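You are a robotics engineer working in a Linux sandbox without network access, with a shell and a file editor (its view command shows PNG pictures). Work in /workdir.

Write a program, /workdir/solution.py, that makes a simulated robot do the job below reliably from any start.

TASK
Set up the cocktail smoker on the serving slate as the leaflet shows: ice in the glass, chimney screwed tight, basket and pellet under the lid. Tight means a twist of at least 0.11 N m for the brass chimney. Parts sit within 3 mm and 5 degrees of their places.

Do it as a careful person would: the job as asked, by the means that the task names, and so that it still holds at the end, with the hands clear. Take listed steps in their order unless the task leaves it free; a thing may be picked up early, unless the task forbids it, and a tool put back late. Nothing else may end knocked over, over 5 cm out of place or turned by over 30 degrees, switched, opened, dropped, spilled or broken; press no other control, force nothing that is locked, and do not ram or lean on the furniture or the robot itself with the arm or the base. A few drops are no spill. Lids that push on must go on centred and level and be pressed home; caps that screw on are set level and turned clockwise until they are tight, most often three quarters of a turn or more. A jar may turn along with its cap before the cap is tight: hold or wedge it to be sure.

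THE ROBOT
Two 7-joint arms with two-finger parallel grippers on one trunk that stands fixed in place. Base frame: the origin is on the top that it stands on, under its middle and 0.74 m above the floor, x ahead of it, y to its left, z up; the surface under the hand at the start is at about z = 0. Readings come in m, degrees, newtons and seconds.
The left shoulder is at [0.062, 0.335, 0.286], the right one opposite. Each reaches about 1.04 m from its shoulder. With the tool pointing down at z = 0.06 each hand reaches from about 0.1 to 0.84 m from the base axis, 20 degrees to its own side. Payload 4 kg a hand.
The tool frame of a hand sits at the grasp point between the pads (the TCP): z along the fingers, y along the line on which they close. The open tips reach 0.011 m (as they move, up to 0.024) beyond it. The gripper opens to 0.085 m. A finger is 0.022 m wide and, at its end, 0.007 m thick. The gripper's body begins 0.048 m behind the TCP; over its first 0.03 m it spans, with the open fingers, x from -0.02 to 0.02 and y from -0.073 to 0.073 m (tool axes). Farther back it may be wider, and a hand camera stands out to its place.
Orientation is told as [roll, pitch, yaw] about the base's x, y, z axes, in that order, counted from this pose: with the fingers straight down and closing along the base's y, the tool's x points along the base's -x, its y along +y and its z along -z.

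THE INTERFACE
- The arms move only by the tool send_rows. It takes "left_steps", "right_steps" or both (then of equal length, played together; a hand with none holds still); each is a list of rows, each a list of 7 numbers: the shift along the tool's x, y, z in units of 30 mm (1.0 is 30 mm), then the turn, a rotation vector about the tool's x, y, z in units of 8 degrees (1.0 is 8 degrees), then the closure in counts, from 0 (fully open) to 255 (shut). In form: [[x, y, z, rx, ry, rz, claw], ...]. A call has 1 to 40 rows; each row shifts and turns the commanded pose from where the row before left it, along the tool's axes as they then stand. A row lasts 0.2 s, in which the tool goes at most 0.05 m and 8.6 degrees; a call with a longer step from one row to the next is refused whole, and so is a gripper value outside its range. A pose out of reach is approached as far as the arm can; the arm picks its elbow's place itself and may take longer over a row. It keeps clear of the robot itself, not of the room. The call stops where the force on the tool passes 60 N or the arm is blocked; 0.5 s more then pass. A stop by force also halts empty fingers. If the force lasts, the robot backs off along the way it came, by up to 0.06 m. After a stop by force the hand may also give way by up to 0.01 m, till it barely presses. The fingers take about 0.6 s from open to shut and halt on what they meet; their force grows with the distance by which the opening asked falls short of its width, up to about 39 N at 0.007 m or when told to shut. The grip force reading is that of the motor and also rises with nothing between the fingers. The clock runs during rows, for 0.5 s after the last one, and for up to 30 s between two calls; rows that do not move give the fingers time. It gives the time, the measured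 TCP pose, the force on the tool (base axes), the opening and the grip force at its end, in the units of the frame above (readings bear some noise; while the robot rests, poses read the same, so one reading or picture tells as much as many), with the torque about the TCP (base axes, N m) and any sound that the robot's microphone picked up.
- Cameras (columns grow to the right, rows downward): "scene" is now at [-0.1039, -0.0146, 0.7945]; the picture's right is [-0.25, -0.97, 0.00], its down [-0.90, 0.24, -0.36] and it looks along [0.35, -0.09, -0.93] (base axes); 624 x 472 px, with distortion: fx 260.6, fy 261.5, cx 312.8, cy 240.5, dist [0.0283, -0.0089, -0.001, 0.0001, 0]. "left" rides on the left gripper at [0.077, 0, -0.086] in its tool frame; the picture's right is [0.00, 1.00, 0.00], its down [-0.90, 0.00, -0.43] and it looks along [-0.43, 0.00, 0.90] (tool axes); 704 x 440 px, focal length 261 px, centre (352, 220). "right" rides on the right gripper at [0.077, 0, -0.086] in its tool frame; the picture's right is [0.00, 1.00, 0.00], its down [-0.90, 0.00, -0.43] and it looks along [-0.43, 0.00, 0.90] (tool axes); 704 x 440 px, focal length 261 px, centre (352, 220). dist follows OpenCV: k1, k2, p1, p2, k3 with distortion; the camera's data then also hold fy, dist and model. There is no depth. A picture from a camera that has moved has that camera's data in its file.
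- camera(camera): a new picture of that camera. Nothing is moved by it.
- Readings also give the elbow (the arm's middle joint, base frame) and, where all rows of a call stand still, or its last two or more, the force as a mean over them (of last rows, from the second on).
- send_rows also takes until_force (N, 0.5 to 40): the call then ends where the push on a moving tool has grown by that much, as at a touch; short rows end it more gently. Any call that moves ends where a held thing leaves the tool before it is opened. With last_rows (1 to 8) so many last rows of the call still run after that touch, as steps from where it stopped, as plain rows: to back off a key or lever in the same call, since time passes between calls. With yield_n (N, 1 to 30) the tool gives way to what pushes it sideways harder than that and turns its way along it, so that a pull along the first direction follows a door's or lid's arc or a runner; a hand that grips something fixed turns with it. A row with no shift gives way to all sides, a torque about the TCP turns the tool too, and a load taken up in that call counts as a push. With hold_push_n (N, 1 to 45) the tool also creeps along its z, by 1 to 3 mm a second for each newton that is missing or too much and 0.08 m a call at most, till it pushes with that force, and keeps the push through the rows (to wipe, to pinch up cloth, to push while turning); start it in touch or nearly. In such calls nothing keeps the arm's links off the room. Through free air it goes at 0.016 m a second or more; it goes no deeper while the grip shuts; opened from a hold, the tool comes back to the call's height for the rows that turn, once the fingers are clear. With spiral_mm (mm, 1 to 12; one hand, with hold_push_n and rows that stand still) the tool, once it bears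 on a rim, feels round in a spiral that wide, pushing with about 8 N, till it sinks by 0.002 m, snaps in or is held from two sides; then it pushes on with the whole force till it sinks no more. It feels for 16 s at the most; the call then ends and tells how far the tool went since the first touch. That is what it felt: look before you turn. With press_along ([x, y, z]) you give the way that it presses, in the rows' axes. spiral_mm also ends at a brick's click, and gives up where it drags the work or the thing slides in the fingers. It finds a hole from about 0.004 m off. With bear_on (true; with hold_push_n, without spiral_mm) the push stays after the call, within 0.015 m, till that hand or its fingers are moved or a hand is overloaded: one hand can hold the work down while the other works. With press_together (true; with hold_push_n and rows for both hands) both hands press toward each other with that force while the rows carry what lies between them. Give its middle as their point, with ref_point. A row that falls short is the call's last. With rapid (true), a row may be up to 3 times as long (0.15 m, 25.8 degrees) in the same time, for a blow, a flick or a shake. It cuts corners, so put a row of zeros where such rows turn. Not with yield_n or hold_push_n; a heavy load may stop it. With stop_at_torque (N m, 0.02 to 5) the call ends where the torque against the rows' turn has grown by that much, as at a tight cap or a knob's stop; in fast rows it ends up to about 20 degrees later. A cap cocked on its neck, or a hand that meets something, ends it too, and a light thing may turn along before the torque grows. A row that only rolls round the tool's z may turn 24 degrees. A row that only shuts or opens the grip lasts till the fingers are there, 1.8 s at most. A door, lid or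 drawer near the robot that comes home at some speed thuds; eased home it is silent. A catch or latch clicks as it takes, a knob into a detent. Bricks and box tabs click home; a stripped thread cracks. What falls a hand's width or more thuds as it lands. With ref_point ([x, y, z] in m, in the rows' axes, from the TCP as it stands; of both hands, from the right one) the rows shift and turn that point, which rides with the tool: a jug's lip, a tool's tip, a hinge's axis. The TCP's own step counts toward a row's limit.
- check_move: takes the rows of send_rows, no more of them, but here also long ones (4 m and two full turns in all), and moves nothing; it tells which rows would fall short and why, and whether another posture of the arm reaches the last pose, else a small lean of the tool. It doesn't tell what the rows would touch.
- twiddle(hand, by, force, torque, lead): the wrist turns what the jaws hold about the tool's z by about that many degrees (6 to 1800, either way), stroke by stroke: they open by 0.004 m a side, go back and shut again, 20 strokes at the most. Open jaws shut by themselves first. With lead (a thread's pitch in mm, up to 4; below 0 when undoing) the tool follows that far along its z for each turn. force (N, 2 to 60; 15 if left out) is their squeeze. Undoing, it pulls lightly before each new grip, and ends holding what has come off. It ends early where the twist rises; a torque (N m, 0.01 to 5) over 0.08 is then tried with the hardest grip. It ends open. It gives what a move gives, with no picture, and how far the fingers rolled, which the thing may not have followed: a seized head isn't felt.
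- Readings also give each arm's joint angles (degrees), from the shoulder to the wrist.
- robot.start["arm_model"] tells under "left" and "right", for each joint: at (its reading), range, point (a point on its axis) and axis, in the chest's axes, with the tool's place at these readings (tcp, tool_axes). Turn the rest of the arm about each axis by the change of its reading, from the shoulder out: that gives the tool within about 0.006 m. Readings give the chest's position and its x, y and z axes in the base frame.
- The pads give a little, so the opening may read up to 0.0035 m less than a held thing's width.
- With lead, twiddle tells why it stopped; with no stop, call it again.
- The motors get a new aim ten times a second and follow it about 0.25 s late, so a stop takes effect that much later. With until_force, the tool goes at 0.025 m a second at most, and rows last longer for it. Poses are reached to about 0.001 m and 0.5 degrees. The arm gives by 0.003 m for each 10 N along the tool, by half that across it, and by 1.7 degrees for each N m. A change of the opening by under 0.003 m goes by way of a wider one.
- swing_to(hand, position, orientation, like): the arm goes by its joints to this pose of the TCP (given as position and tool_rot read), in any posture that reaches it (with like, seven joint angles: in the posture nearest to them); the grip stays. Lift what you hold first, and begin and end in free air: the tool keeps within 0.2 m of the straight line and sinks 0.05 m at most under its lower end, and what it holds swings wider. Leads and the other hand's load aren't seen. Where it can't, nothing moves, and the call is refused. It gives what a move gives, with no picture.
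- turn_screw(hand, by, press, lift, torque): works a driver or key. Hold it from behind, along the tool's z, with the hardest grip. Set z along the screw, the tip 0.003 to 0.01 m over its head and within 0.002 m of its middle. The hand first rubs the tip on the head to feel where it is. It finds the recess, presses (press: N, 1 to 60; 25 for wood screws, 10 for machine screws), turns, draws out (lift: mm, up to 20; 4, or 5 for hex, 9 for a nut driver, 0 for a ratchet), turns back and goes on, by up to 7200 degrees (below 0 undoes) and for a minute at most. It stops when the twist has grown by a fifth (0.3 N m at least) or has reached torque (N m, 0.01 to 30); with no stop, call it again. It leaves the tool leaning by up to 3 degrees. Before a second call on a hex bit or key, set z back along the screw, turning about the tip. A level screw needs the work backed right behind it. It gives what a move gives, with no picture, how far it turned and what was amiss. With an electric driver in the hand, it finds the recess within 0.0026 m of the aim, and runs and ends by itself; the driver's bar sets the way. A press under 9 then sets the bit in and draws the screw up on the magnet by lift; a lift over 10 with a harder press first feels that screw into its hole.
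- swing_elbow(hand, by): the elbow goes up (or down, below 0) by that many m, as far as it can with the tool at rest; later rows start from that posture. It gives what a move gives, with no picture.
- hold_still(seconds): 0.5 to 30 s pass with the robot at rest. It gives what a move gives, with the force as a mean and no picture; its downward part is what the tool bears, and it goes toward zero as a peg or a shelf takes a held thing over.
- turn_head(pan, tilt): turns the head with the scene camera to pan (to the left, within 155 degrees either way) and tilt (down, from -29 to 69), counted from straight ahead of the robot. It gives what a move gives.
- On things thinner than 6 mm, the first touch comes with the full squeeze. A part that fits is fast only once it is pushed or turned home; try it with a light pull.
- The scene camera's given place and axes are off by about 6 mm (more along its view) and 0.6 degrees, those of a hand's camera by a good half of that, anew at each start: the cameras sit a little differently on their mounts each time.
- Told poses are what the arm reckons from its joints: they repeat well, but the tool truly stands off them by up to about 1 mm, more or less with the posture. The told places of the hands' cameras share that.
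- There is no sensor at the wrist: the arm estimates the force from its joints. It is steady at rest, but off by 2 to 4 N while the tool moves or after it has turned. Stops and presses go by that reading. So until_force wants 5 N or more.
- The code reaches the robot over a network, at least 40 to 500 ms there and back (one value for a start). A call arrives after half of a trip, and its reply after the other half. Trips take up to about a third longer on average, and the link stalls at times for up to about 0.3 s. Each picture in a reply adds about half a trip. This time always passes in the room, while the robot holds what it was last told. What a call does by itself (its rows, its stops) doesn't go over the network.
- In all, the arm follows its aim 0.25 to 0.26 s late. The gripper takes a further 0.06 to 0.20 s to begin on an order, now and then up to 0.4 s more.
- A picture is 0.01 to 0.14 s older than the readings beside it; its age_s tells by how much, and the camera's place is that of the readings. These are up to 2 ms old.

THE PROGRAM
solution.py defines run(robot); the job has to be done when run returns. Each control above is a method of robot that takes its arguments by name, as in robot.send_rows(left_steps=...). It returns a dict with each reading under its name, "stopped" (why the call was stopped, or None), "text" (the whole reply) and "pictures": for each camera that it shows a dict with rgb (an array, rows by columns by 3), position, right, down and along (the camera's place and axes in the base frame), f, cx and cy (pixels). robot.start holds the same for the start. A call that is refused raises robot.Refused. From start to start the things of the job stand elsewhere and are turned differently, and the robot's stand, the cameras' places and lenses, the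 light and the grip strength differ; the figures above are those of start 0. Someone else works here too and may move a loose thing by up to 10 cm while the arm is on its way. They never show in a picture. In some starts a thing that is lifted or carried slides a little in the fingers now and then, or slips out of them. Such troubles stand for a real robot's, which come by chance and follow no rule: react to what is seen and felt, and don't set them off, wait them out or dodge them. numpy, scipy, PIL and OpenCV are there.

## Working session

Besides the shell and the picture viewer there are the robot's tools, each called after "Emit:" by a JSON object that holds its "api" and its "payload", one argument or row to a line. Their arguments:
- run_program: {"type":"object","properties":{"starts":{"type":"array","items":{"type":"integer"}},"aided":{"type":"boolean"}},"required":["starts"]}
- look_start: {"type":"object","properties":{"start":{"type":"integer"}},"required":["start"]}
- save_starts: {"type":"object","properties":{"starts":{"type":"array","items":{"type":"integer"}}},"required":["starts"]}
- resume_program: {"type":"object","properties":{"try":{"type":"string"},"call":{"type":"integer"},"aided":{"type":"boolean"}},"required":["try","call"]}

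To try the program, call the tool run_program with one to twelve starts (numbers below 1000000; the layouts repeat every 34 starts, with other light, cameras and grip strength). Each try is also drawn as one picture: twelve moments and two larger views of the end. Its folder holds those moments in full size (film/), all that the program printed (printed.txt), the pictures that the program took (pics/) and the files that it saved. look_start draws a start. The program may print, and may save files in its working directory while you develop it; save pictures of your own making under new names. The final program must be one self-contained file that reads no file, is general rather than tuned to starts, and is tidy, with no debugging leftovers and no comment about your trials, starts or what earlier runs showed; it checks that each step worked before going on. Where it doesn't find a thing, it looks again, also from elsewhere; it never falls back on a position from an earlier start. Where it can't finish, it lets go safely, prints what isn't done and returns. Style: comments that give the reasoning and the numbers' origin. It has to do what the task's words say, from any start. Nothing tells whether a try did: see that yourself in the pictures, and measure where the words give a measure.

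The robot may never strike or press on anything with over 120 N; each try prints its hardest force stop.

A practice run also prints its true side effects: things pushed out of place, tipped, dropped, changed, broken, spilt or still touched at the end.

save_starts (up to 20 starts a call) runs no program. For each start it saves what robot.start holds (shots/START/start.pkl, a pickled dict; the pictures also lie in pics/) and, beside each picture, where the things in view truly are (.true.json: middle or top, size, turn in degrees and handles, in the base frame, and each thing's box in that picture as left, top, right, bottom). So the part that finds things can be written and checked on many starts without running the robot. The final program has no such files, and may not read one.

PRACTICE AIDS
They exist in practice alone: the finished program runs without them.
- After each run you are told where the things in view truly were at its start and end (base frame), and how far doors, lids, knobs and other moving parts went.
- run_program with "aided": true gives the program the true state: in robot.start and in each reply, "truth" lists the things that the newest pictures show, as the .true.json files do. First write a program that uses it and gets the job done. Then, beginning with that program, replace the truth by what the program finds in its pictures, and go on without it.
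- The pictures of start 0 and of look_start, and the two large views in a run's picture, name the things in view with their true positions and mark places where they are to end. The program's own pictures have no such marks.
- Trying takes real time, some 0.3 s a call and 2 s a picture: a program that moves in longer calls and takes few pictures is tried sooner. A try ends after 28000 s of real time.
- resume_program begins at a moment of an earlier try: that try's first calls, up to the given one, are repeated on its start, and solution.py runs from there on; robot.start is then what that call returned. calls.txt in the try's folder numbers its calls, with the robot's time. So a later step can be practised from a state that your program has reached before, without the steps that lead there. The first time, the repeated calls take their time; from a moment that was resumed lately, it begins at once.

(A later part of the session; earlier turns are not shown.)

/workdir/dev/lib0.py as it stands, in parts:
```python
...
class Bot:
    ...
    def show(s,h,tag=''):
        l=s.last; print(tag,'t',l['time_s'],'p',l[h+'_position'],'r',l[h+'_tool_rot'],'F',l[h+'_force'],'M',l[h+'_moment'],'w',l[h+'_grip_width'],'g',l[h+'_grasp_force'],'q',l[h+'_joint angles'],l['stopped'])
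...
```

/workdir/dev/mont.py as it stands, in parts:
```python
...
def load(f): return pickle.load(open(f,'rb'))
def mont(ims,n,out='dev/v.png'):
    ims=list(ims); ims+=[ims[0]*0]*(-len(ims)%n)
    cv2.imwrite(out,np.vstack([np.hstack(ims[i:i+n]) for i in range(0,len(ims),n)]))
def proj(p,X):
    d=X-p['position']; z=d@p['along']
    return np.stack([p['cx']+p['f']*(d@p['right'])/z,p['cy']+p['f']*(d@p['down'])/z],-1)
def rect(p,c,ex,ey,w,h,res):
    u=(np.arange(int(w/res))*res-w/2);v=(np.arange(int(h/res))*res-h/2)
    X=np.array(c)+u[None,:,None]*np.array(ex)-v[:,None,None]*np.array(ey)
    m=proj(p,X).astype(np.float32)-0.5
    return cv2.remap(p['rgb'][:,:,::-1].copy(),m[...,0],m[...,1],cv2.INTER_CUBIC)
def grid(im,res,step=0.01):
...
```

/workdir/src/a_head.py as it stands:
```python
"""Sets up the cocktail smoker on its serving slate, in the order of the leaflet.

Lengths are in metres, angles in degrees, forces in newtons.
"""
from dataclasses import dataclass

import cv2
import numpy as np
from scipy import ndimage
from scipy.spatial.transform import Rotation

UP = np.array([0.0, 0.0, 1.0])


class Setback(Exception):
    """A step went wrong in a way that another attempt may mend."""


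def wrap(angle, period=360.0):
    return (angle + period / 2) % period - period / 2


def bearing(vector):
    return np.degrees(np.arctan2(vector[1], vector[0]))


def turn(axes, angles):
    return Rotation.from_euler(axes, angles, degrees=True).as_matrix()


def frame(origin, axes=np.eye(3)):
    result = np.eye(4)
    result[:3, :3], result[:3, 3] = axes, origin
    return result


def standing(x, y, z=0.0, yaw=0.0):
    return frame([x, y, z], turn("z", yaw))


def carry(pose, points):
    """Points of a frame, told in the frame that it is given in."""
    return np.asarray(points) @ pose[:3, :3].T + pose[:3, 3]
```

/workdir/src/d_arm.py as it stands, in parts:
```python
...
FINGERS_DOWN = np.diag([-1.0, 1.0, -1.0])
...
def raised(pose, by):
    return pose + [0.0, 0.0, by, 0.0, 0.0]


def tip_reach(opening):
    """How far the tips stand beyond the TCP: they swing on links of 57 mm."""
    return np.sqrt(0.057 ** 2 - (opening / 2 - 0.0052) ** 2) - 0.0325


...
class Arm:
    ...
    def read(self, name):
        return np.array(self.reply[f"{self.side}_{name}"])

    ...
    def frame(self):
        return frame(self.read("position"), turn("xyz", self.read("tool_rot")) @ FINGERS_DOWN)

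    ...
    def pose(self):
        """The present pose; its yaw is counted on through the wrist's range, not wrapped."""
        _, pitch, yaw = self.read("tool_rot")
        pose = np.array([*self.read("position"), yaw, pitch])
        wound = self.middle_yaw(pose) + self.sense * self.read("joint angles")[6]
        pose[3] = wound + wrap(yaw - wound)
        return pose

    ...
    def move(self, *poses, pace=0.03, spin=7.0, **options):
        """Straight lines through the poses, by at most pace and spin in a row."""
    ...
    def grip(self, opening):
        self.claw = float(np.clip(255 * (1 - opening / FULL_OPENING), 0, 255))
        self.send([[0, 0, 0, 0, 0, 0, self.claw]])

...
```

```bash
cd /workdir; awk '$2>240 && $2<252' runs/016_start20/calls.txt; awk '$2>560 && $2<572' runs/016_start20/calls.txt
cat > dev/x1.py <<'E'
def run(robot):
    a=Arm(robot,'left'); a.claw=255
    p=a.pose; print(p)
    st=a.move(raised(p,.214-p[2]),np.array([.3124,-.0528,.214,120,-15]))
    print(st,a.pose); print(a.reply['text'])
E
cat src/a_head.py src/b_parts.py src/d_arm.py src/e_room.py dev/x1.py > solution.py
```

```text
151 241.0 s send_rows
152 242.0 s send_rows
153 243.0 s send_rows
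154 243.9 s send_rows
155 245.7 s send_rows
156 245.9 s camera
157 247.5 s send_rows
158 247.7 s camera
159 249.4 s send_rows
160 250.7 s send_rows
161 250.9 s camera
415 560.8 s send_rows
416 561.7 s send_rows
417 562.7 s send_rows
418 564.5 s send_rows
419 564.7 s camera
420 566.3 s send_rows
421 570.3 s send_rows
422 570.5 s camera
```

Emit:
{"api": "resume_program", "payload": {
  "try": "016_start20",
  "call": 319,
  "aided": true
}}

```text
start 20: the program ran to its end; ended at 459 s after 1 calls; force stops 0; side effects: sm basket is still touched; picture: runs/017_start20/film.png
truly, at the start (base frame, m): serving slate middle [0.31, -0.075, 0.009], turned -90.0 degrees; rocks glass middle [0.179, 0.11, 0.042], turned 99.0 degrees; ice block middle [0.367, 0.148, 0.018], turned 130.0 degrees; rim seal middle [0.179, -0.116, 0.006], turned -112.0 degrees; smoke top middle [0.425, 0.045, 0.018], turned -90.0 degrees; mesh basket middle [0.2, -0.314, 0.012], turned 30.0 degrees; wood pellet middle [0.282, -0.262, 0.016], turned 76.0 degrees; snuffer lid middle [0.425, -0.075, 0.035], turned -154.0 degrees; bar torch middle [0.08, -0.074, 0.054], turned -173.0 degrees; brass chimney middle [0.384, -0.255, 0.014], turned 75.0 degrees; smoker leaflet middle [0.579, -0.075, 0.133], turned -90.0 degrees; ice dish middle [0.33, 0.105, 0.005], turned -90.0 degrees; thumb nut middle [0.34, 0.215, 0.01], turned -90.0 degrees; button plate middle [0.425, 0.28, 0.014], turned -90.0 degrees; plate rest middle [0.425, 0.28, 0.006], turned -90.0 degrees; thumb nut middle [0.285, 0.215, 0.01], turned -90.0 degrees
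truly, at the end (base frame, m): serving slate middle [0.31, -0.075, 0.009], turned -90.0 degrees; rocks glass middle [0.311, -0.048, 0.05], turned 73.0 degrees; ice block middle [0.313, -0.048, 0.04], turned 179.0 degrees; smoke top middle [0.31, -0.048, 0.106], turned -20.0 degrees; mesh basket middle [0.2, -0.314, 0.129], turned 30.0 degrees; wood pellet middle [0.282, -0.262, 0.016], turned 76.0 degrees; snuffer lid middle [0.425, -0.075, 0.035], turned -154.0 degrees; brass chimney middle [0.31, -0.048, 0.128], turned 70.0 degrees; smoker leaflet middle [0.579, -0.075, 0.133], turned -90.0 degrees
[ 2.048e-01 -3.092e-01  7.250e-02  2.250e+02 -1.530e+01]
None [ 2.047e-01 -3.092e-01  1.596e-01  2.250e+02 -1.520e+01]
time_s: 459.4
left_position: [0.2047, -0.3092, 0.1596]
left_tool_rot: [0.1, -15.2, -135.0]
left_force: [-1.1, 1.0, 0.7]
left_moment: [-0.03, -0.15, 0.2]
left_grip_width: 0.0264
left_grasp_force: 40.1
left_joint angles: [98.2, 66.6, 80.5, 61.7, -80.2, 94.8, -83.8]
left_elbow: [0.0151, -0.0559, 0.447]
left hand out of reach, approached as far as the arm can: row 4 (row 4: the arm would meet the other arm; short by 0.026 m and 0.0 degrees)
right_position: [0.2993, -0.6128, 0.3065]
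right_tool_rot: [0.1, 0.0, 150.7]
right_force: [-0.6, -0.2, 0.0]
right_moment: [-0.11, -0.25, -0.08]
right_grip_width: 0.0851
right_grasp_force: 0.0
right_joint angles: [-175.1, -31.8, -89.2, 95.0, -31.8, 86.1, 59.2]
right_elbow: [0.2848, -0.2989, 0.6401]
left joints allow a turn about the tool's z of: [260.0, -90.0]
chest position: [0.0001, 0.0001, 0.2858]
chest axes: [[1.0, 0.0, 0.0], [0.0, 1.0, 0.0], [0.0, 0.0, 1.0]]
head pan, tilt: [-27.4, 63.2]
```

```bash
cd /workdir; cat > dev/x1.py <<'E'
def run(robot):
    a=Arm(robot,'left'); a.claw=255*(1-.053/.0853)
    def tr(): return [(t['centre'],t['tilt']) for t in a.reply['truth'] if t['name']=='brass chimney']
    p=raised(a.pose,-.008); a.move(p); a.grip(0)
    print(a.opening,tr())
    for k in range(6):
        st=a.move(raised(p,.01*(k+1)),pace=.01)
        print(st,a.reply['time_s'],a.pose[2],a.opening,a.read('grasp_force'),tr())
    print(' '*0)
E
cat src/a_head.py src/b_parts.py src/d_arm.py src/e_room.py dev/x1.py > solution.py
```

```text
(no output)
```

Emit:
{"api": "resume_program", "payload": {
  "try": "016_start20",
  "call": 154,
  "aided": true
}}

```text
start 20: the program ran to its end; ended at 253 s after 8 calls; force stops 0; side effects: none; picture: runs/018_start20/film.png
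truly, at the start (base frame, m): serving slate middle [0.31, -0.075, 0.009], turned -90.0 degrees; rocks glass middle [0.179, 0.11, 0.042], turned 99.0 degrees; ice block middle [0.367, 0.148, 0.018], turned 130.0 degrees; rim seal middle [0.179, -0.116, 0.006], turned -112.0 degrees; smoke top middle [0.425, 0.045, 0.018], turned -90.0 degrees; mesh basket middle [0.2, -0.314, 0.012], turned 30.0 degrees; wood pellet middle [0.282, -0.262, 0.016], turned 76.0 degrees; snuffer lid middle [0.425, -0.075, 0.035], turned -154.0 degrees; bar torch middle [0.08, -0.074, 0.054], turned -173.0 degrees; brass chimney middle [0.384, -0.255, 0.014], turned 75.0 degrees; smoker leaflet middle [0.579, -0.075, 0.133], turned -90.0 degrees; ice dish middle [0.33, 0.105, 0.005], turned -90.0 degrees; thumb nut middle [0.34, 0.215, 0.01], turned -90.0 degrees; button plate middle [0.425, 0.28, 0.014], turned -90.0 degrees; plate rest middle [0.425, 0.28, 0.006], turned -90.0 degrees; thumb nut middle [0.285, 0.215, 0.01], turned -90.0 degrees
truly, at the end (base frame, m): serving slate middle [0.31, -0.075, 0.009], turned -90.0 degrees; rocks glass middle [0.309, -0.047, 0.05], turned 76.0 degrees; ice block middle [0.311, -0.046, 0.04], turned -178.0 degrees; smoke top middle [0.31, -0.048, 0.106], turned -15.0 degrees; mesh basket middle [0.2, -0.314, 0.012], turned 30.0 degrees; wood pellet middle [0.282, -0.262, 0.016], turned 76.0 degrees; snuffer lid middle [0.425, -0.075, 0.035], turned -154.0 degrees; bar torch middle [0.08, -0.074, 0.054], turned -173.0 degrees; brass chimney middle [0.385, -0.254, 0.014], turned 75.0 degrees; smoker leaflet middle [0.579, -0.075, 0.133], turned -90.0 degrees; ice dish middle [0.33, 0.105, 0.005], turned -90.0 degrees
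0.038 [([0.384, -0.255, 0.014], 0)]
None 247.6 0.0387 0.038 39.2 [([0.385, -0.254, 0.023], 0)]
None 248.9 0.0507 0.0267 0.4 [([0.385, -0.255, 0.017], 18)]
None 249.8 0.0599 0.0023 10.0 [([0.392, -0.25, 0.017], 25)]
stopped in row 1 (left hand): the held thing left the tool; the commanded pose is now the measured one 250.9 0.0617 0.0 29.9 [([0.385, -0.254, 0.014], 0)]
None 252.2 0.0796 0.0 30.2 [([0.385, -0.254, 0.014], 0)]
None 253.1 0.0882 0.0 29.8 [([0.385, -0.254, 0.014], 0)]
```

```bash
cd /workdir; ls runs/007_start0 runs/008_start0 | head -70; cat > dev/t4.py <<'E'
import sys,glob; sys.path.insert(0,'dev')
from mont import *
for f in sorted(glob.glob('runs/00[78]_start0/*.pkl'))[:3]:
    d=load(f); print(f,type(d), d.keys() if isinstance(d,dict) else [type(x) for x in d])
E
python3 dev/t4.py; ls dev
```

```text
runs/007_start0:
basket_own.pkl
basket_side.pkl
block_own.pkl
block_side.pkl
calls.txt
chimney_own.pkl
chimney_side.pkl
film
film.png
glass_own.pkl
glass_side.pkl
lid_own.pkl
lid_side.pkl
pics
printed.txt
seal_own.pkl
seal_side.pkl
solution.py
top_own.pkl
top_side.pkl
torch_own.pkl
torch_side.pkl

runs/008_start0:
block_done.pkl
block_over.pkl
block_s0.pkl
block_s1.pkl
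calls.txt
chimney_over.pkl
chimney_s0.pkl
chimney_s1.pkl
film
film.png
glass_done.pkl
glass_over.pkl
glass_s0.pkl
glass_s1.pkl
pics
printed.txt
seal_done.pkl
seal_over.pkl
seal_s0.pkl
seal_s1.pkl
seal_s2.pkl
solution.py
top_done.pkl
top_over.pkl
top_s0.pkl
top_s1.pkl
top_s2.pkl
runs/007_start0/basket_own.pkl <class 'dict'> dict_keys(['position', 'right', 'down', 'along', 'f', 'cx', 'cy', 'age_s', 'rgb', 'truth', 'read', 'cam'])
runs/007_start0/basket_side.pkl <class 'dict'> dict_keys(['position', 'right', 'down', 'along', 'f', 'cx', 'cy', 'age_s', 'rgb', 'truth', 'read', 'cam'])
runs/007_start0/block_own.pkl <class 'dict'> dict_keys(['position', 'right', 'down', 'along', 'f', 'cx', 'cy', 'age_s', 'rgb', 'truth', 'read', 'cam'])
aided.py
e1.py
e2.py
e3.py
e4.py
e5.py
e6.py
e7.py
layouts.png
layouts.py
lib0.py
mont.py
reach.py
scenes0.png
scenes1.png
scenes2.png
t1.py
t2.py
t3.py
t4.py
tab.py
v.png
v2.png
x1.py
```

```bash
cd /workdir; cat > dev/t4.py <<'E'
import sys,glob; sys.path.insert(0,'dev')
from mont import *
ims=[]
for n in ('glass','seal','top','chimney','basket','lid','torch','block'):
    d=load(f'runs/007_start0/{n}_side.pkl'); T=d['truth']; T=T.values() if isinstance(T,dict) else T
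    t=[t for t in T if t['name'].endswith(n)][0]
    for k in ('position','right','down','along'): d[k]=np.array(d[k])
    c=np.array(t['centre']); v=c-d['position']; ex=np.cross(v,[0,0,1]); ex/=np.linalg.norm(ex)
    print(n,t,v)
    ims.append(grid(rect(d,c,ex,[0,0,1],.12,.12,.00025),.00025))
mont(ims,4)
E
python3 dev/t4.py
```

```text
glass {'name': 'rocks glass', 'centre': [0.3, -0.049, 0.22], 'size': [0.067, 0.067, 0.084], 'yaw': -176.0, 'tilt': 0, 'foot_top_z': [0.178, 0.262]} [-0.0005 -0.1633  0.0017]
seal {'name': 'rim seal', 'centre': [0.168, -0.161, 0.006], 'size': [0.069, 0.069, 0.011], 'yaw': 35.0, 'tilt': 0, 'foot_top_z': [0.0, 0.011]} [-0.1318 -0.2759 -0.2149]
top {'name': 'smoke top', 'centre': [0.299, -0.049, 0.22], 'size': [0.088, 0.088, 0.036], 'yaw': 90.0, 'tilt': 0, 'foot_top_z': [0.202, 0.239]} [-0.0011 -0.1629  0.0003]
chimney {'name': 'brass chimney', 'centre': [0.3, -0.05, 0.22], 'size': [0.038, 0.038, 0.028], 'yaw': -161.0, 'tilt': 0, 'foot_top_z': [0.206, 0.234]} [-0.0014 -0.1648  0.0008]
basket {'name': 'mesh basket', 'centre': [0.301, -0.049, 0.219], 'size': [0.027, 0.027, 0.024], 'yaw': 103.0, 'tilt': 1, 'foot_top_z': [0.207, 0.231]} [ 0.0007 -0.1643 -0.0004]
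lid {'name': 'snuffer lid', 'centre': [0.301, -0.048, 0.222], 'size': [0.051, 0.051, 0.07], 'yaw': 104.0, 'tilt': 1, 'foot_top_z': [0.186, 0.257]} [ 0.0009 -0.1633  0.002 ]
torch {'name': 'bar torch', 'centre': [0.3, -0.04, 0.219], 'size': [0.05, 0.033, 0.108], 'yaw': 90.0, 'tilt': 1, 'foot_top_z': [0.165, 0.273]} [ 0.0003 -0.1547 -0.0008]
block {'name': 'ice block', 'centre': [0.301, -0.05, 0.219], 'size': [0.036, 0.036, 0.036], 'yaw': 90.0, 'tilt': 0, 'foot_top_z': [0.201, 0.237]} [ 0.0015 -0.1651 -0.0006]
```

View /workdir/dev/v.png

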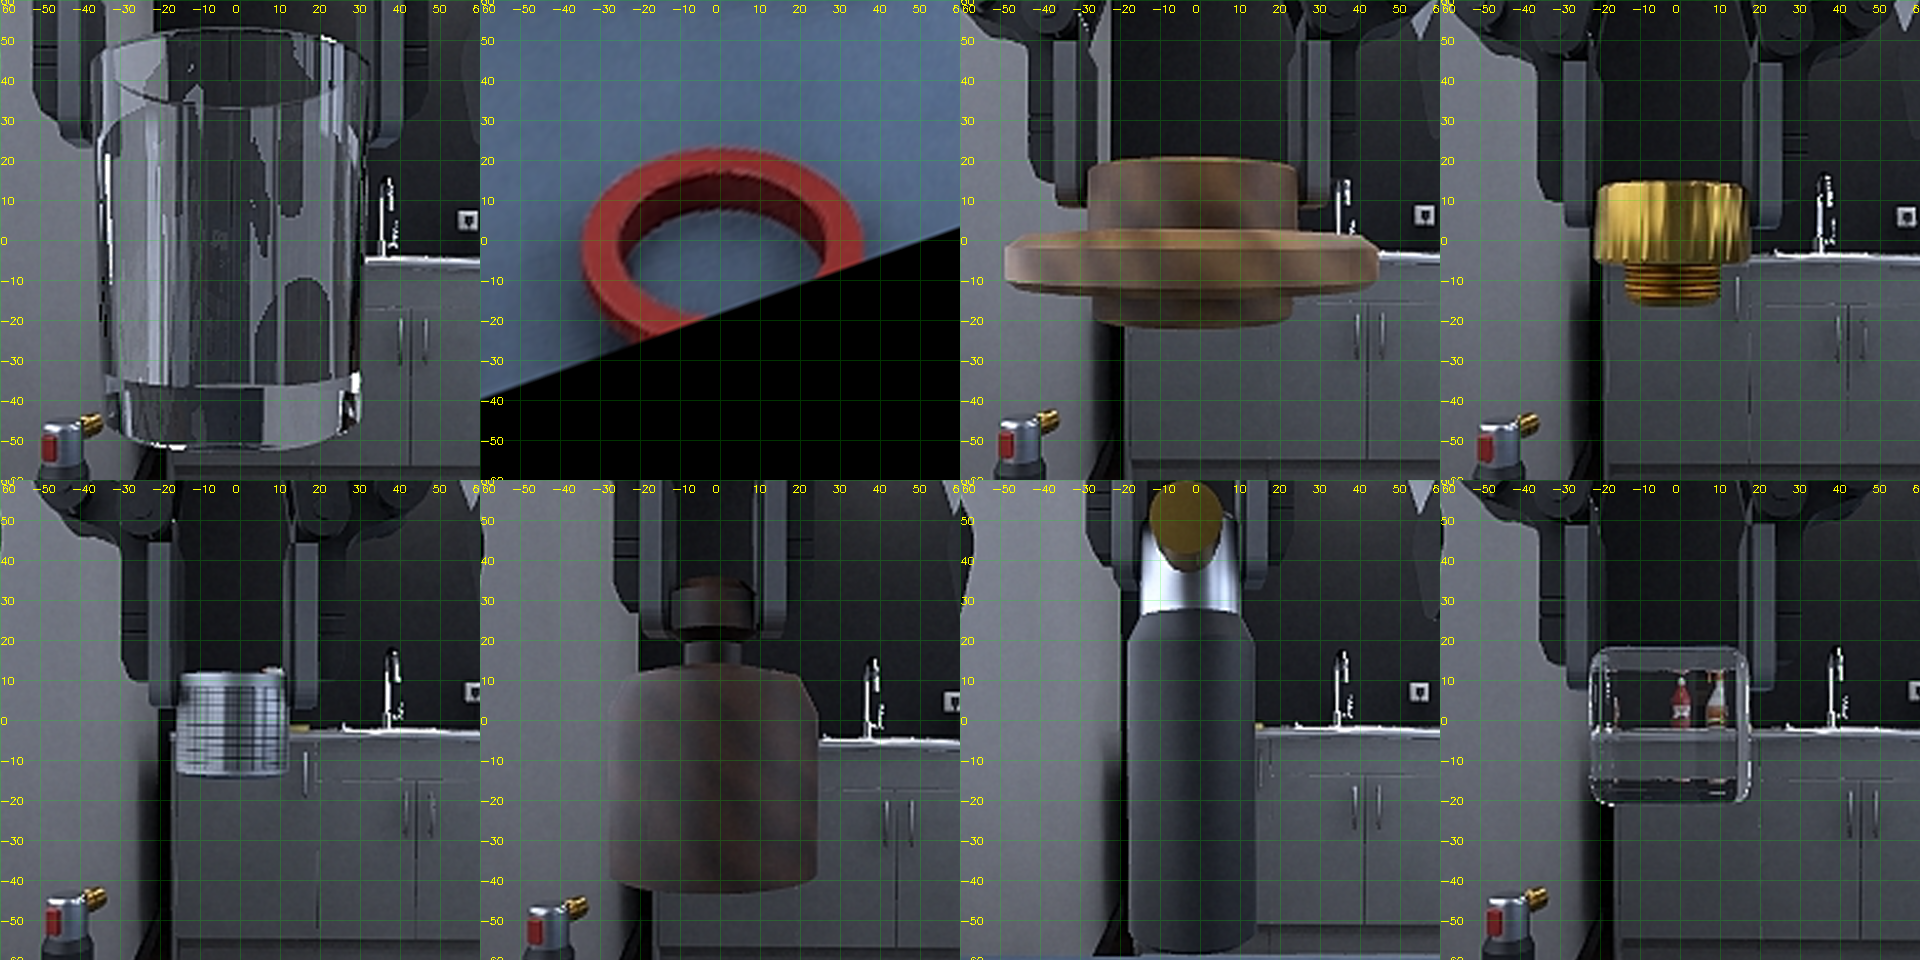

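```bash
cd /workdir; cp src/b_parts.py dev/b_parts_old.py; cp src/d_arm.py dev/d_arm_old.py; cp src/e_room.py dev/e_room_old.py
cat > src/b_parts.py <<'E'


# ---------------------------------------------------------------------------------------------
# The parts. A part's frame is at the middle of its foot with z along its axis. Sizes (in mm)
# and colours are measured on the kit itself.
# ---------------------------------------------------------------------------------------------

def circle(radius, height, x=0.0):
    """Rows of [point, tangent] round a level circle, about 3 mm apart."""
    angles = np.linspace(0, 2 * np.pi, max(20, int(radius / 0.0005)), endpoint=False)
    out = np.column_stack([np.cos(angles), np.sin(angles), 0 * angles])
    return np.hstack([radius * out + [x, 0, height], np.cross(UP, out)])


def line(start, end):
    """Rows of [point, tangent] along a line, about 3 mm apart."""
    span = np.subtract(end, start)
    count = int(np.linalg.norm(span) / 0.003)
    points = start + (np.arange(count)[:, None] + 1) / (count + 1) * span
    return np.hstack([points, np.tile(unit(span), (count, 1))])


class Turned:
    """A solid of revolution, from the corners (radius, height) of its half section."""

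    def __init__(self, colour, *corners, shown=None, place=np.eye(4)):
        self.colour, self.place, self.inverse = colour, place, np.linalg.inv(place)
        self.corners = np.array(corners) / 1000
        self.sides = list(zip(self.corners, np.roll(self.corners, -1, axis=0)))
        rings = self.corners if shown is None else self.corners[list(shown)]
        self.creases = np.vstack([circle(r, z) for r, z in rings if r])
        # The section in cells of 0.25 mm, a cell thinner so that the solid hides no own edge.
        section = cv2.fillPoly(np.zeros((480, 200), np.uint8), [np.int32(self.corners * 4000 + [0, 2])], 1)
        self.section = cv2.erode(section, np.ones((3, 3))).astype(bool)
        middles = np.vstack([line([r0, 0, z0], [r1, 0, z1])[::2] for (r0, z0), (r1, z1) in self.sides if r0 + r1])
        self.skin = carry(place, np.vstack([circle(r, z)[::3, :3] for r, _, z in middles[:, :3]]))

    def holds(self, points):
        x, y, z = np.moveaxis(carry(self.inverse, points) * 4000, -1, 0)
        return self.section[np.clip(z + 2.5, 0, 479).astype(int), np.minimum(np.hypot(x, y) + 0.5, 199).astype(int)]

    def edges(self, eye):
        """The creases, and the lines along which the curved sides turn away from the eye."""
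        eye = carry(self.inverse, eye)
        rows = [self.creases]
        for (r0, z0), (r1, z1) in self.sides:
            if z1 - z0 < 0.004:
                continue
            grazing = (r0 + (r1 - r0) * (eye[2] - z0) / (z1 - z0)) / max(np.hypot(*eye[:2]), 1e-6)
            if abs(grazing) < 1:
                for angle in np.arctan2(eye[1], eye[0]) + np.arccos(grazing) * np.array([1, -1]):
                    out = np.array([np.cos(angle), np.sin(angle), 0])
                    rows.append(line(r0 * out + z0 * UP, r1 * out + z1 * UP))
        return carry_edges(self.place, np.vstack(rows))


class Block:
    """A box, with the mouths of any recesses as further edges."""

    def __init__(self, colour, size, rounding=0.0, mouths=()):
        self.colour, self.half = colour, np.array(size) / 2000
        self.middle = UP * self.half
        # A rounded edge lies 0.3 of its radius inside the sharp one.
        corners = [self.middle + signs * (self.half - 0.0003 * rounding) for signs in product((-1, 1), repeat=3)]
        sides = [line(a, b) for a, b in combinations(corners, 2) if np.sum(a != b) == 1]
        self.creases = np.vstack([*sides, *mouths])
        spread = np.linspace(-0.85, 0.85, 7)
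        self.skin = self.middle + np.array(list(product(spread, spread, [1]))) * self.half

    def holds(self, points):
        return np.all(np.abs(points - self.middle) < self.half - 0.0003, axis=-1)

    def edges(self, eye):
        return self.creases


class Part:
    def __init__(self, name, *solids, width=0.0, grip=0.0, seat=0.0, period=0.0):
        self.name, self.solids = name, solids
        self.width = width / 1000    # across the place where it is gripped
        self.grip = grip / 1000      # height of the fingertips on it
        self.seat = seat / 1000      # height of its foot over the table once it is in place
        self.period = period         # the turn after which it looks the same again; 0 if round
        self.points = np.vstack([np.vstack([solid.skin, solid.edges(UP)[:, :3]]) for solid in solids])
        self.height = self.points[:, 2].max()
        self.radius = np.hypot(*self.points[:, :2].T).max()
        self.middle = UP * self.height / 2
        self.reach = np.linalg.norm(self.points - self.middle, axis=1).max()
        self.clear = solids[0].colour is None

    def hides(self, place, points, eye):
        """Which of the points it hides from the eye."""
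        inverse = np.linalg.inv(place)
        points, eye = carry(inverse, points), carry(inverse, eye)
        rays = unit(eye - points)
        abreast = np.maximum(np.sum((self.middle - points) * rays, axis=1), 0)
        hidden = np.linalg.norm(points + abreast[:, None] * rays - self.middle, axis=1) < self.reach
        if hidden.any():
            steps = np.maximum(abreast[hidden, None] - self.reach, 0) + np.arange(0.001, 2 * self.reach, 0.002)
            passed = points[hidden, None] + steps[..., None] * rays[hidden, None]
            hidden[hidden] = np.any([solid.holds(passed).any(axis=1) for solid in self.solids], axis=0)
        return hidden


RED = OAK = BRASS = STEEL = BROWN = WALNUT = BLACK = CHROME = STONE = 1
GLASS_RECESS, TORCH_RECESS = -0.028, 0.058    # along the slate, from its middle
SLATE = Part("serving slate", Block(STONE, (180, 105, 18), mouths=(circle(0.033, 0.018, GLASS_RECESS), circle(0.0175, 0.018, TORCH_RECESS))), period=360)
GLASS = Part("rocks glass", Turned(None, (0, 0), (32, 0), (33.5, 84), (31, 84), (29.5, 14), (0, 14), shown=(1, 2, 3)),
             width=66.5, grip=60, seat=8)
ICE = Part("ice block", Block(None, (36, 36, 36), rounding=4), width=36, grip=27, seat=22, period=90)
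SEAL = Part("rim seal", Turned(RED, (26, 0), (30, 0), (30, 7), (34.5, 7), (34.5, 11), (26, 11)),
            width=68, grip=6, seat=85)
TOP = Part("smoke top", Turned(OAK, (12.5, 0), (24.5, 0), (24.5, 8), (44, 8), (44, 17), (40, 20), (25.5, 20), (25.5, 36), (12.5, 36)),
           width=51, grip=24, seat=88)
CHIMNEY = Part("brass chimney", Turned(BRASS, (7, 0), (11.5, 0), (11.5, 10), (19, 10), (19, 28), (14.5, 28), (14.5, 14), (7, 14)),
               width=37.3, grip=15, seat=118.5)
BASKET = Part("mesh basket", Turned(STEEL, (0, 0), (13.5, 0), (13.5, 24), (12, 24), (12, 2), (0, 2)),
              width=26.7, grip=17, seat=128)
PELLET = Part("wood pellet", Turned(BROWN, (0, 0), (10, 0), (10, 32), (0, 32)), width=20, grip=25, seat=131)
LID = Part("snuffer lid", Turned(WALNUT, (21, 0), (25.5, 0), (25.5, 38), (21, 47), (7, 47), (7, 55), (11, 59), (11, 68), (9, 70), (0, 70), (0, 42), (21, 42)),
           width=21.7, grip=55, seat=124)
TORCH = Part("bar torch", Turned(BLACK, (0, 0), (16.5, 0), (16.5, 74), (13, 80), (0, 80)),
             Turned(CHROME, (0, 80), (13, 80), (13, 104), (11, 106), (0, 106)),
             Turned(BRASS, (0, 12), (7, 12), (7, 22), (8, 22), (8, 34), (0, 34), place=frame([0, 0, 0.098], turn("y", 90))),
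             width=26, grip=87, seat=8, period=360)
STEPS = (GLASS, ICE, SEAL, TOP, CHIMNEY, BASKET, PELLET, LID, TORCH)
E
python3 - <<'E'
s=open('/workdir/src/a_head.py').read()
s=s.replace("from dataclasses import dataclass\n","from itertools import combinations, product\n")
s=s.replace('''def turn(axes''','''def unit(vectors):
    return vectors / np.maximum(np.linalg.norm(vectors, axis=-1, keepdims=True), 1e-9)


def turn(axes''')
s+='''

def carry_edges(pose, edges):
    return np.hstack([carry(pose, edges[:, :3]), edges[:, 3:] @ pose[:3, :3].T])
'''
open('/workdir/src/a_head.py','w').write(s)
E
cat > dev/t5.py <<'E'
import sys,glob; sys.path.insert(0,'dev')
from mont import *
# side-ish views of the torch
best=[]
for f in sorted(glob.glob('runs/016*/log.pkl')):
    for d in load(f):
        if d['cam']=='scene' or 'bar torch' not in d['seen'] or 'torch' in d['tag']: continue
        t=d['truth']['bar torch']; a=np.radians(t['yaw']); n=np.array([np.cos(a),np.sin(a),0]); c=np.array(t['centre'])-.0088*n+[0,0,.03]
        for k in ('position','right','down','along'): d[k]=np.array(d[k])
        v=c-d['position']; r=np.linalg.norm(v); s=abs(np.cross(n,[0,0,1])@v)/r
        p=proj(d,c)
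        if v@d['along']>0 and 60<p[0]<640 and 50<p[1]<250: best.append((s/r,d,c,n))
best.sort(key=lambda b:-b[0]); ims=[]
for s,d,c,n in best[:24:3]:
    d['rgb']=cv2.imdecode(d['png'],1); ims.append(grid(rect(d,c,n,[0,0,1],.1,.1,.00025),.00025))
mont(ims,4)
E
python3 dev/t5.py
```

```text
(no output)
```

View /workdir/dev/v.png

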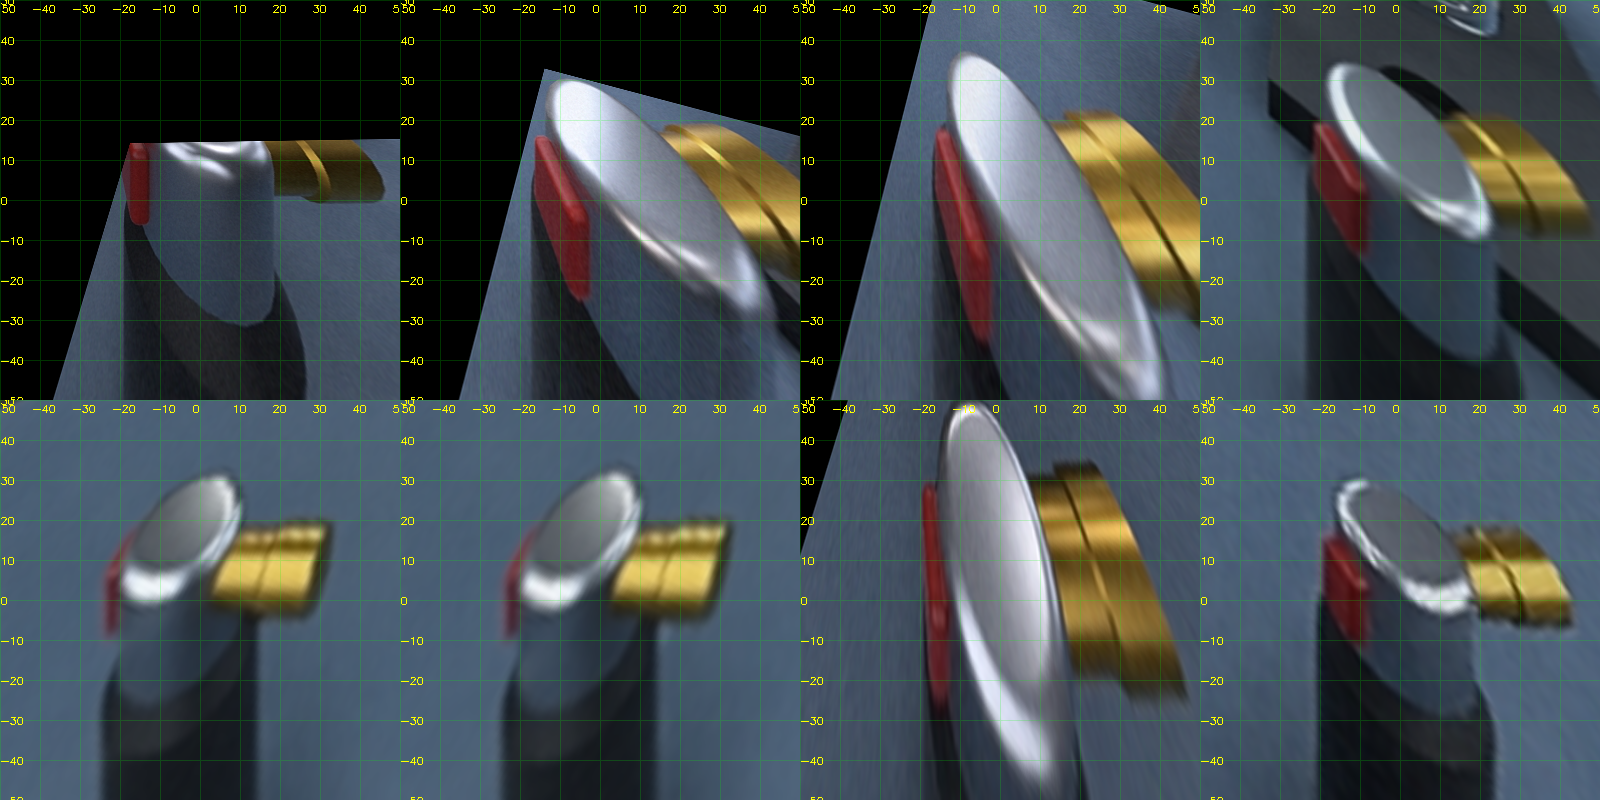

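```bash
cd /workdir; cat > src/c_sight.py <<'E'


# ---------------------------------------------------------------------------------------------
# Seeing. A part's edges are drawn into the pictures and its place is shifted until they lie on
# edges that the pictures show.
# ---------------------------------------------------------------------------------------------

ALONG_NORMAL = np.arange(-10, 10.1, 0.5)    # where an edge is looked for, in pixels


class View:
    """A picture from a hand's camera."""

    def __init__(self, arm, picture):
        self.arm = arm
        self.told = frame(picture["position"], np.column_stack([picture[axis] for axis in ("right", "down", "along")]))
        self.focus = picture["f"]
        self.centre = np.array([picture["cx"], picture["cy"]]) - 0.5
        rgb = cv2.GaussianBlur(np.float32(picture["rgb"]), (0, 0), 0.7)
        # Colours are told against the blue table, which takes out brightness and colour cast.
        blue = (rgb[..., 2] > 1.08 * rgb[..., 1]) & (rgb[..., 1] > 1.12 * rgb[..., 0]) & (rgb[..., 2] > 50)
        if blue.mean() > 0.03:
            arm.table_colour = np.median(rgb[blue], axis=0)
        self.rgb = rgb / arm.table_colour
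        self.open = np.ones(rgb.shape[:2], np.uint8)
        for corners in hand_blocks(arm.opening):
            outline = cv2.convexHull(np.int32(self.project(carry(arm.frame, corners)).round()))
            cv2.fillConvexPoly(self.open, outline, 0)
        self.open = cv2.erode(self.open, np.ones((5, 5)), borderValue=0)

    @property
    def camera(self):
        return self.told @ self.arm.mount

    def project(self, points):
        seen = carry(np.linalg.inv(self.camera), points)
        return self.centre + self.focus * seen[..., :2] / np.maximum(seen[..., 2:], 1e-3)

    @staticmethod
    def sample(image, pixels):
        flat = np.float32(pixels).reshape(-1, 2)
        # OpenCV wants the pixels as a map of moderate width.
        rows = np.pad(flat, ((0, 256 - len(flat) % 256), (0, 0))).reshape(-1, 256, 2)
        values = cv2.remap(image, rows, None, cv2.INTER_LINEAR)
        return values.reshape(-1, *image.shape[2:])[:len(flat)].reshape(pixels.shape[:-1] + image.shape[2:])

    def tones(self, pixels):
        """(brightness, redness, yellowness) as logarithms; the table has 0, 0, 0."""
        red, green, blue = np.moveaxis(np.log(self.sample(self.rgb, pixels) * 0.9 + 0.1), -1, 0)
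        return np.stack([(red + green + blue) / 3, red - green, green - blue], axis=-1)

    def shows(self, points, things):
        shown = self.sample(self.open, self.project(points)) > 0
        for part, place in things.items():
            shown[shown] = ~part.hides(place, points[shown], self.camera[:3, 3])
        return shown

    def edges_of(self, part, things):
        """The rows [point, tangent] of the part's edges in sight, in its own frame."""
        place = things[part]
        eye = carry(np.linalg.inv(place), self.camera[:3, 3])
        edges = np.vstack([solid.edges(eye) for solid in part.solids])
        return edges[self.shows(carry(place, edges[:, :3]), things)]

    def trace(self, edges, place):
        """The contrast across each edge point, and the pixels by which the point shifts for a
        step of the part (base axes) and of the camera on its mount."""
        camera = self.camera
        points, tangents = np.hsplit(carry_edges(np.linalg.inv(camera) @ place, edges), 2)
        normals = unit(np.cross(points, tangents)[:, :2])
        flat = points[:, :2] / points[:, 2:]
        slope = np.column_stack([normals, -np.sum(normals * flat, axis=1)]) * self.focus / points[:, 2:]
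        by_mount = -np.hstack([slope, np.cross(points, slope)])
        slope = slope @ camera[:3, :3].T
        by_place = np.hstack([slope, np.cross(edges[:, :3] @ place[:3, :3].T, slope)])
        steps = np.arange(-10.5, 10.6, 0.5)[:, None]
        colours = self.sample(self.rgb, (self.centre + self.focus * flat)[:, None] + steps * normals[:, None])
        change = colours[:, 2:] - colours[:, :-2]
        # A change of hue counts for more than one of brightness, which a shadow makes as well.
        grey = change.mean(axis=2, keepdims=True)
        return np.linalg.norm(2.5 * (change - grey) + grey, axis=2), by_place, by_mount


def nearest_edges(contrast, window, blur=0.0):
    """For each edge point, how far off the best edge within the window is, and its clearness."""
    if blur:
        contrast = ndimage.gaussian_filter1d(np.minimum(contrast, 0.3), 2 * blur, axis=1)
    before, here, after = contrast[:, :-2], contrast[:, 1:-1], contrast[:, 2:]
    clear = here ** 2 / (here ** 2 + 0.08 ** 2) * ((here >= before) & (here > after))
    offsets = ALONG_NORMAL[1:-1] + 0.25 * (after - before) / np.maximum(2 * here - before - after, 1e-6) * (clear > 0)
    best = np.arange(len(here)), np.argmax(clear * here ** 0.3 * np.exp(-0.5 * (offsets / window) ** 2), axis=1)
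    return offsets[best], clear[best] * np.exp(-0.5 * (offsets[best] / window) ** 2)


def nudged(place, step):
    return frame(place[:3, 3] + step[:3], Rotation.from_rotvec(step[3:]).as_matrix() @ place[:3, :3])


def step_between(place, other):
    spin = Rotation.from_matrix(other[:3, :3] @ place[:3, :3].T).as_rotvec()
    return np.concatenate([other[:3, 3] - place[:3, 3], spin])


def leeway(across, up, tilt, yaw):
    """How far a place is expected to be off, from millimetres and degrees."""
    return np.array([across / 1000, across / 1000, up / 1000, *np.radians([tilt, tilt, yaw])])


def fit(views, things, leeways, windows=(4, 3, 2, 1.5, 1, 1), mounts=()):
    """Shifts the parts that have a leeway, and the cameras of the arms in mounts, till the
    edges match. Gives the new places of all things."""
    things, expected = dict(things), dict(things)
    slots = {key: slice(6 * i, 6 * i + 6) for i, key in enumerate([*leeways, *mounts])}
    firmness = np.concatenate([*leeways.values(), *[leeway(3.5, 4.5, 0.4, 0.4)] * len(mounts)]) ** -2
    for turn_number, window in enumerate(windows):
        if turn_number % 3 == 0:
            sightings = [(view, part, view.edges_of(part, things)) for view in views for part in leeways]
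        strayed = [step_between(expected[part], things[part]) for part in leeways]
        strayed += [step_between(np.eye(4), arm.mount) for arm in mounts]
        matrix, pull = np.diag(firmness), -firmness * np.concatenate(strayed)
        for view, part, edges in sightings:
            if len(edges) < 8:
                continue
            contrast, by_place, by_mount = view.trace(edges, things[part])
            offsets, weights = nearest_edges(contrast, window, max(window - 2, 0) * 0.7)
            slopes = np.zeros((len(edges), len(pull)))
            slopes[:, slots[part]] = by_place
            if view.arm in mounts:
                slopes[:, slots[view.arm]] = by_mount
            # Neighbouring points err together, so each counts as if it were a pixel off.
            matrix += slopes.T * weights @ slopes
            pull += slopes.T * weights @ offsets
        step = np.linalg.solve(matrix, pull)
        for part in leeways:
            things[part] = nudged(things[part], step[slots[part]])
        for arm in mounts:
            arm.mount = nudged(arm.mount, step[slots[arm]])
    return things
E
cat >> src/d_arm.py <<'E'


def hand_blocks(opening):
    """What the hand hides of its own camera's picture, as corners of boxes in the tool's frame."""
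    tip, half = tip_reach(opening), opening / 2
    blocks = [list(product((-0.03, 0.03), (-0.045, 0.045), (-0.052, -0.075)))]
    for side in (1, -1):
        blocks.append(list(product((-0.0115, 0.0115), side * (half + np.array([0, 0.015])), (tip, tip - 0.045))))
        blocks.append(list(product((-0.018, 0.018), side * (half + np.array([0, 0.045])), (tip - 0.038, -0.075))))
    return np.array(blocks)
E
cat > dev/vl.py <<'E'
import sys,glob,time; sys.path.insert(0,'/workdir/dev')
from mont import *
import os
for f in ('a_head','b_parts','c_sight','c_find','d_arm'):
    if os.path.exists(f'/workdir/src/{f}.py'): exec(compile(open(f'/workdir/src/{f}.py').read(),f'/workdir/src/{f}.py','exec'))
np.set_printoptions(suppress=True,precision=2,linewidth=200)
ALL=(SLATE,)+STEPS
class FA:
    def __init__(s,side): s.side=side; s.mount=np.eye(4); s.table_colour=np.float32([80,100,125])
def mkview(d,arms):
    a=arms[d['cam']]; r=d['read']; c=d['cam']
    a.opening=r[c+'_grip_width']; a.frame=frame(r[c+'_position'],turn('xyz',r[c+'_tool_rot'])@FINGERS_DOWN)
    p=dict(d); p['rgb']=cv2.imdecode(d['png'],1)
    v=View(a,p); v.tool=a.frame; v.d=d; return v
def tplace(d,p):
    t=d['truth'][p.name]; c=np.array(t['centre']); a=np.radians(t['yaw'])
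    if p is TORCH: c[:2]-=.0088*np.array([np.cos(a),np.sin(a)])
    z=t['foot_top_z'][0]
    return standing(c[0],c[1],z,t['yaw'])
def truth(d): return {p:tplace(d,p) for p in ALL}
def draw(v,things,parts=None,centre=None,size=110,zoom=4):
    im=cv2.imdecode(v.d['png'],1)[:,:,::-1].astype(np.float32); im=np.clip(im*(130/v.arm.table_colour[1]),0,255)
    im[v.open==0]*=[1,.7,.7]
    if centre is None: o=np.zeros(2); w,h=704,440
    else: o=np.round(v.project(centre)-size/2); w=h=size
    M=np.array([[zoom,0,(-o[0]+.5)*zoom-.5],[0,zoom,(-o[1]+.5)*zoom-.5]])
    im=cv2.warpAffine(np.uint8(im),M,(int(w*zoom),int(h*zoom)),flags=cv2.INTER_CUBIC)
    for p in parts or things:
        e=v.edges_of(p,things)
        for q in (v.project(carry(things[p],e[:,:3]))-o+.5)*zoom-.5: cv2.circle(im,(int(round(q[0])),int(round(q[1]))),1 if zoom>2 else 0,(0,255,0),-1)
    return im
RUNS=sorted(glob.glob('/workdir/runs/016*/log.pkl'))+['/workdir/runs/013_start10/log.pkl']
E
cat > dev/t6.py <<'E'
from vl import *
out={}
for f in RUNS:
    L=load(f); arms={s:FA(s) for s in ('left','right')}
    V=[mkview(d,arms) for d in L if d['tag'] in('survey','calib')]
    T=truth(V[-1].d); t0=time.time()
    P=[SLATE,SEAL,TOP,CHIMNEY,PELLET,LID]
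    F=fit(V,T,{p:leeway(10,.1,.05,5) for p in P},windows=(6,6,5,4,3,2,1.5,1,1),mounts=list(arms.values()))
    print(f[14:26],'%.1f'%(time.time()-t0),*[step_between(np.eye(4),a.mount)*[1e3,1e3,1e3,57.3,57.3,57.3] for a in arms.values()])
    print('    ',*[np.round((F[p]-T[p])[:2,3]*1e3,1) for p in P])
    out[f]={s:a.mount for s,a in arms.items()}
pickle.dump(out,open('dev/mounts.pkl','wb'))
mont([draw(v,F,zoom=1.4) for v in V[4:8]],2)
E
python3 dev/t6.py
```

```text
016_start1/l 0.9 [ 1.96  1.11 -0.69  0.19  0.02  0.16] [ 0.7   1.3  -1.56  0.26 -0.04 -0.09]
     [ 1.1 -1.1] [ 0.3 -1.5] [ 0.5 -1.1] [ 0.5 -0.6] [ 0.9 -1.1] [ 0.4 -0.8]
016_start13/ 0.9 [ 3.96  2.5   5.44 -0.22  0.28 -0.05] [ 1.71 -2.54  4.49  0.13 -0.06  0.68]
     [0.9 0. ] [ 1.3 -0.1] [ 0.6 -0.5] [0.6 0.3] [0.3 0.3] [ 0.7 -0.6]
016_start15/ 0.9 [-1.55 -0.55  3.12  0.37 -0.05 -0.1 ] [ 1.   -0.69 -0.68  0.22  0.22 -0.43]
     [ 0.9 -0.1] [ 0.8 -0.5] [-0.5  0.7] [0.1 0.3] [ 0.6 -0.1] [ 1.  -0.6]
016_start18/ 0.9 [-1.32 -1.7   3.62 -0.07 -0.01 -0.37] [-0.59  2.45 -1.67 -0.03 -0.37 -0.17]
     [ 1.1 -0.2] [-0.1  0. ] [ 0.1 -0.1] [ 0.  -0.8] [ 0.9 -0.1] [ 0.9 -0.6]
016_start2/l 0.9 [-2.2   3.54  3.57 -0.15 -0.25 -0.39] [-4.05  1.85 -2.97 -0.11  0.23 -0.1 ]
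     [1.1 0.9] [ 1.9 -0.3] [ 1.7 -0.1] [2.3 1. ] [0.9 0.4] [1.3 0.5]
016_start20/ 0.9 [-1.1  -1.   -4.36 -0.12  0.08 -0.09] [ 0.28  2.11  6.2   0.1  -0.3  -0.08]
     [ 0.4 -0.1] [-0.  -0.4] [0.2 0.4] [ 0.7 -0.2] [-0.1 -0.1] [ 0.2 -0. ]
016_start24/ 0.9 [ 0.4  -1.65  2.86 -0.19 -0.28 -0.21] [-2.75 -5.27 -1.6  -0.15 -0.17  0.24]
     [0.7 0.2] [0.8 0.5] [0.9 0.2] [1.1 0.5] [ 0.9 -0.3] [0.3 0.3]
016_start28/ 1.0 [-0.56  1.35  2.07  0.31 -0.17 -0.12] [-0.13  2.04  4.53  0.18 -0.05 -0.02]
     [ 0.3 -0. ] [-0.4  0.5] [0.5 0.2] [-0.5 -0.4] [0.3 0.6] [-0.1  0.1]
016_start3/l 0.9 [ 1.45 -0.12  4.95  0.06 -0.16 -0.12] [-2.6  -0.69 -5.84  0.22  0.29 -0.28]
     [-0.1 -0.1] [-0.4 -0.9] [-0.4  0.6] [ 0.6 -0.9] [ 0.2 -0.1] [0.7 0.3]
016_start44/ 1.0 [ 4.74  2.62 -1.72 -0.15  0.25  0.18] [ 2.14  2.24 -8.55  0.18 -0.01  0.37]
     [0.8 0.1] [ 0.5 -0.6] [-0.1  0.9] [0.5 0.1] [ 0.8 -0.6] [0.6 0.2]
016_start5/l 0.9 [ 1.35 -3.99  1.4  -0.14 -0.11  0.23] [-0.47 -2.24  5.46  0.24 -0.16  0.12]
     [-1.5  0.8] [-2.3  1.3] [-1.  -0.1] [-1.2  1.1] [-1.7  0.7] [-1.2  0.7]
016_start6/l 0.9 [-1.4   1.96 -3.41 -0.07  0.06 -0.03] [-2.96 -1.31  1.98  0.2   0.03  0.09]
     [0.4 0. ] [-0.8 -0.5] [-0.2  0.4] [ 0.4 -0. ] [0.7 0.2] [ 0. -0.]
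013_start10/ 0.9 [-0.34 -2.2   3.36 -0.18  0.16 -0.31] [ 1.33 -0.28  0.32 -0.4   0.07 -0.16]
     [-0.1  0.5] [0.1 0.3] [-0.9 -0.4] [-0.2  0.9] [0.  0.6] [-0.3  0.3]
```

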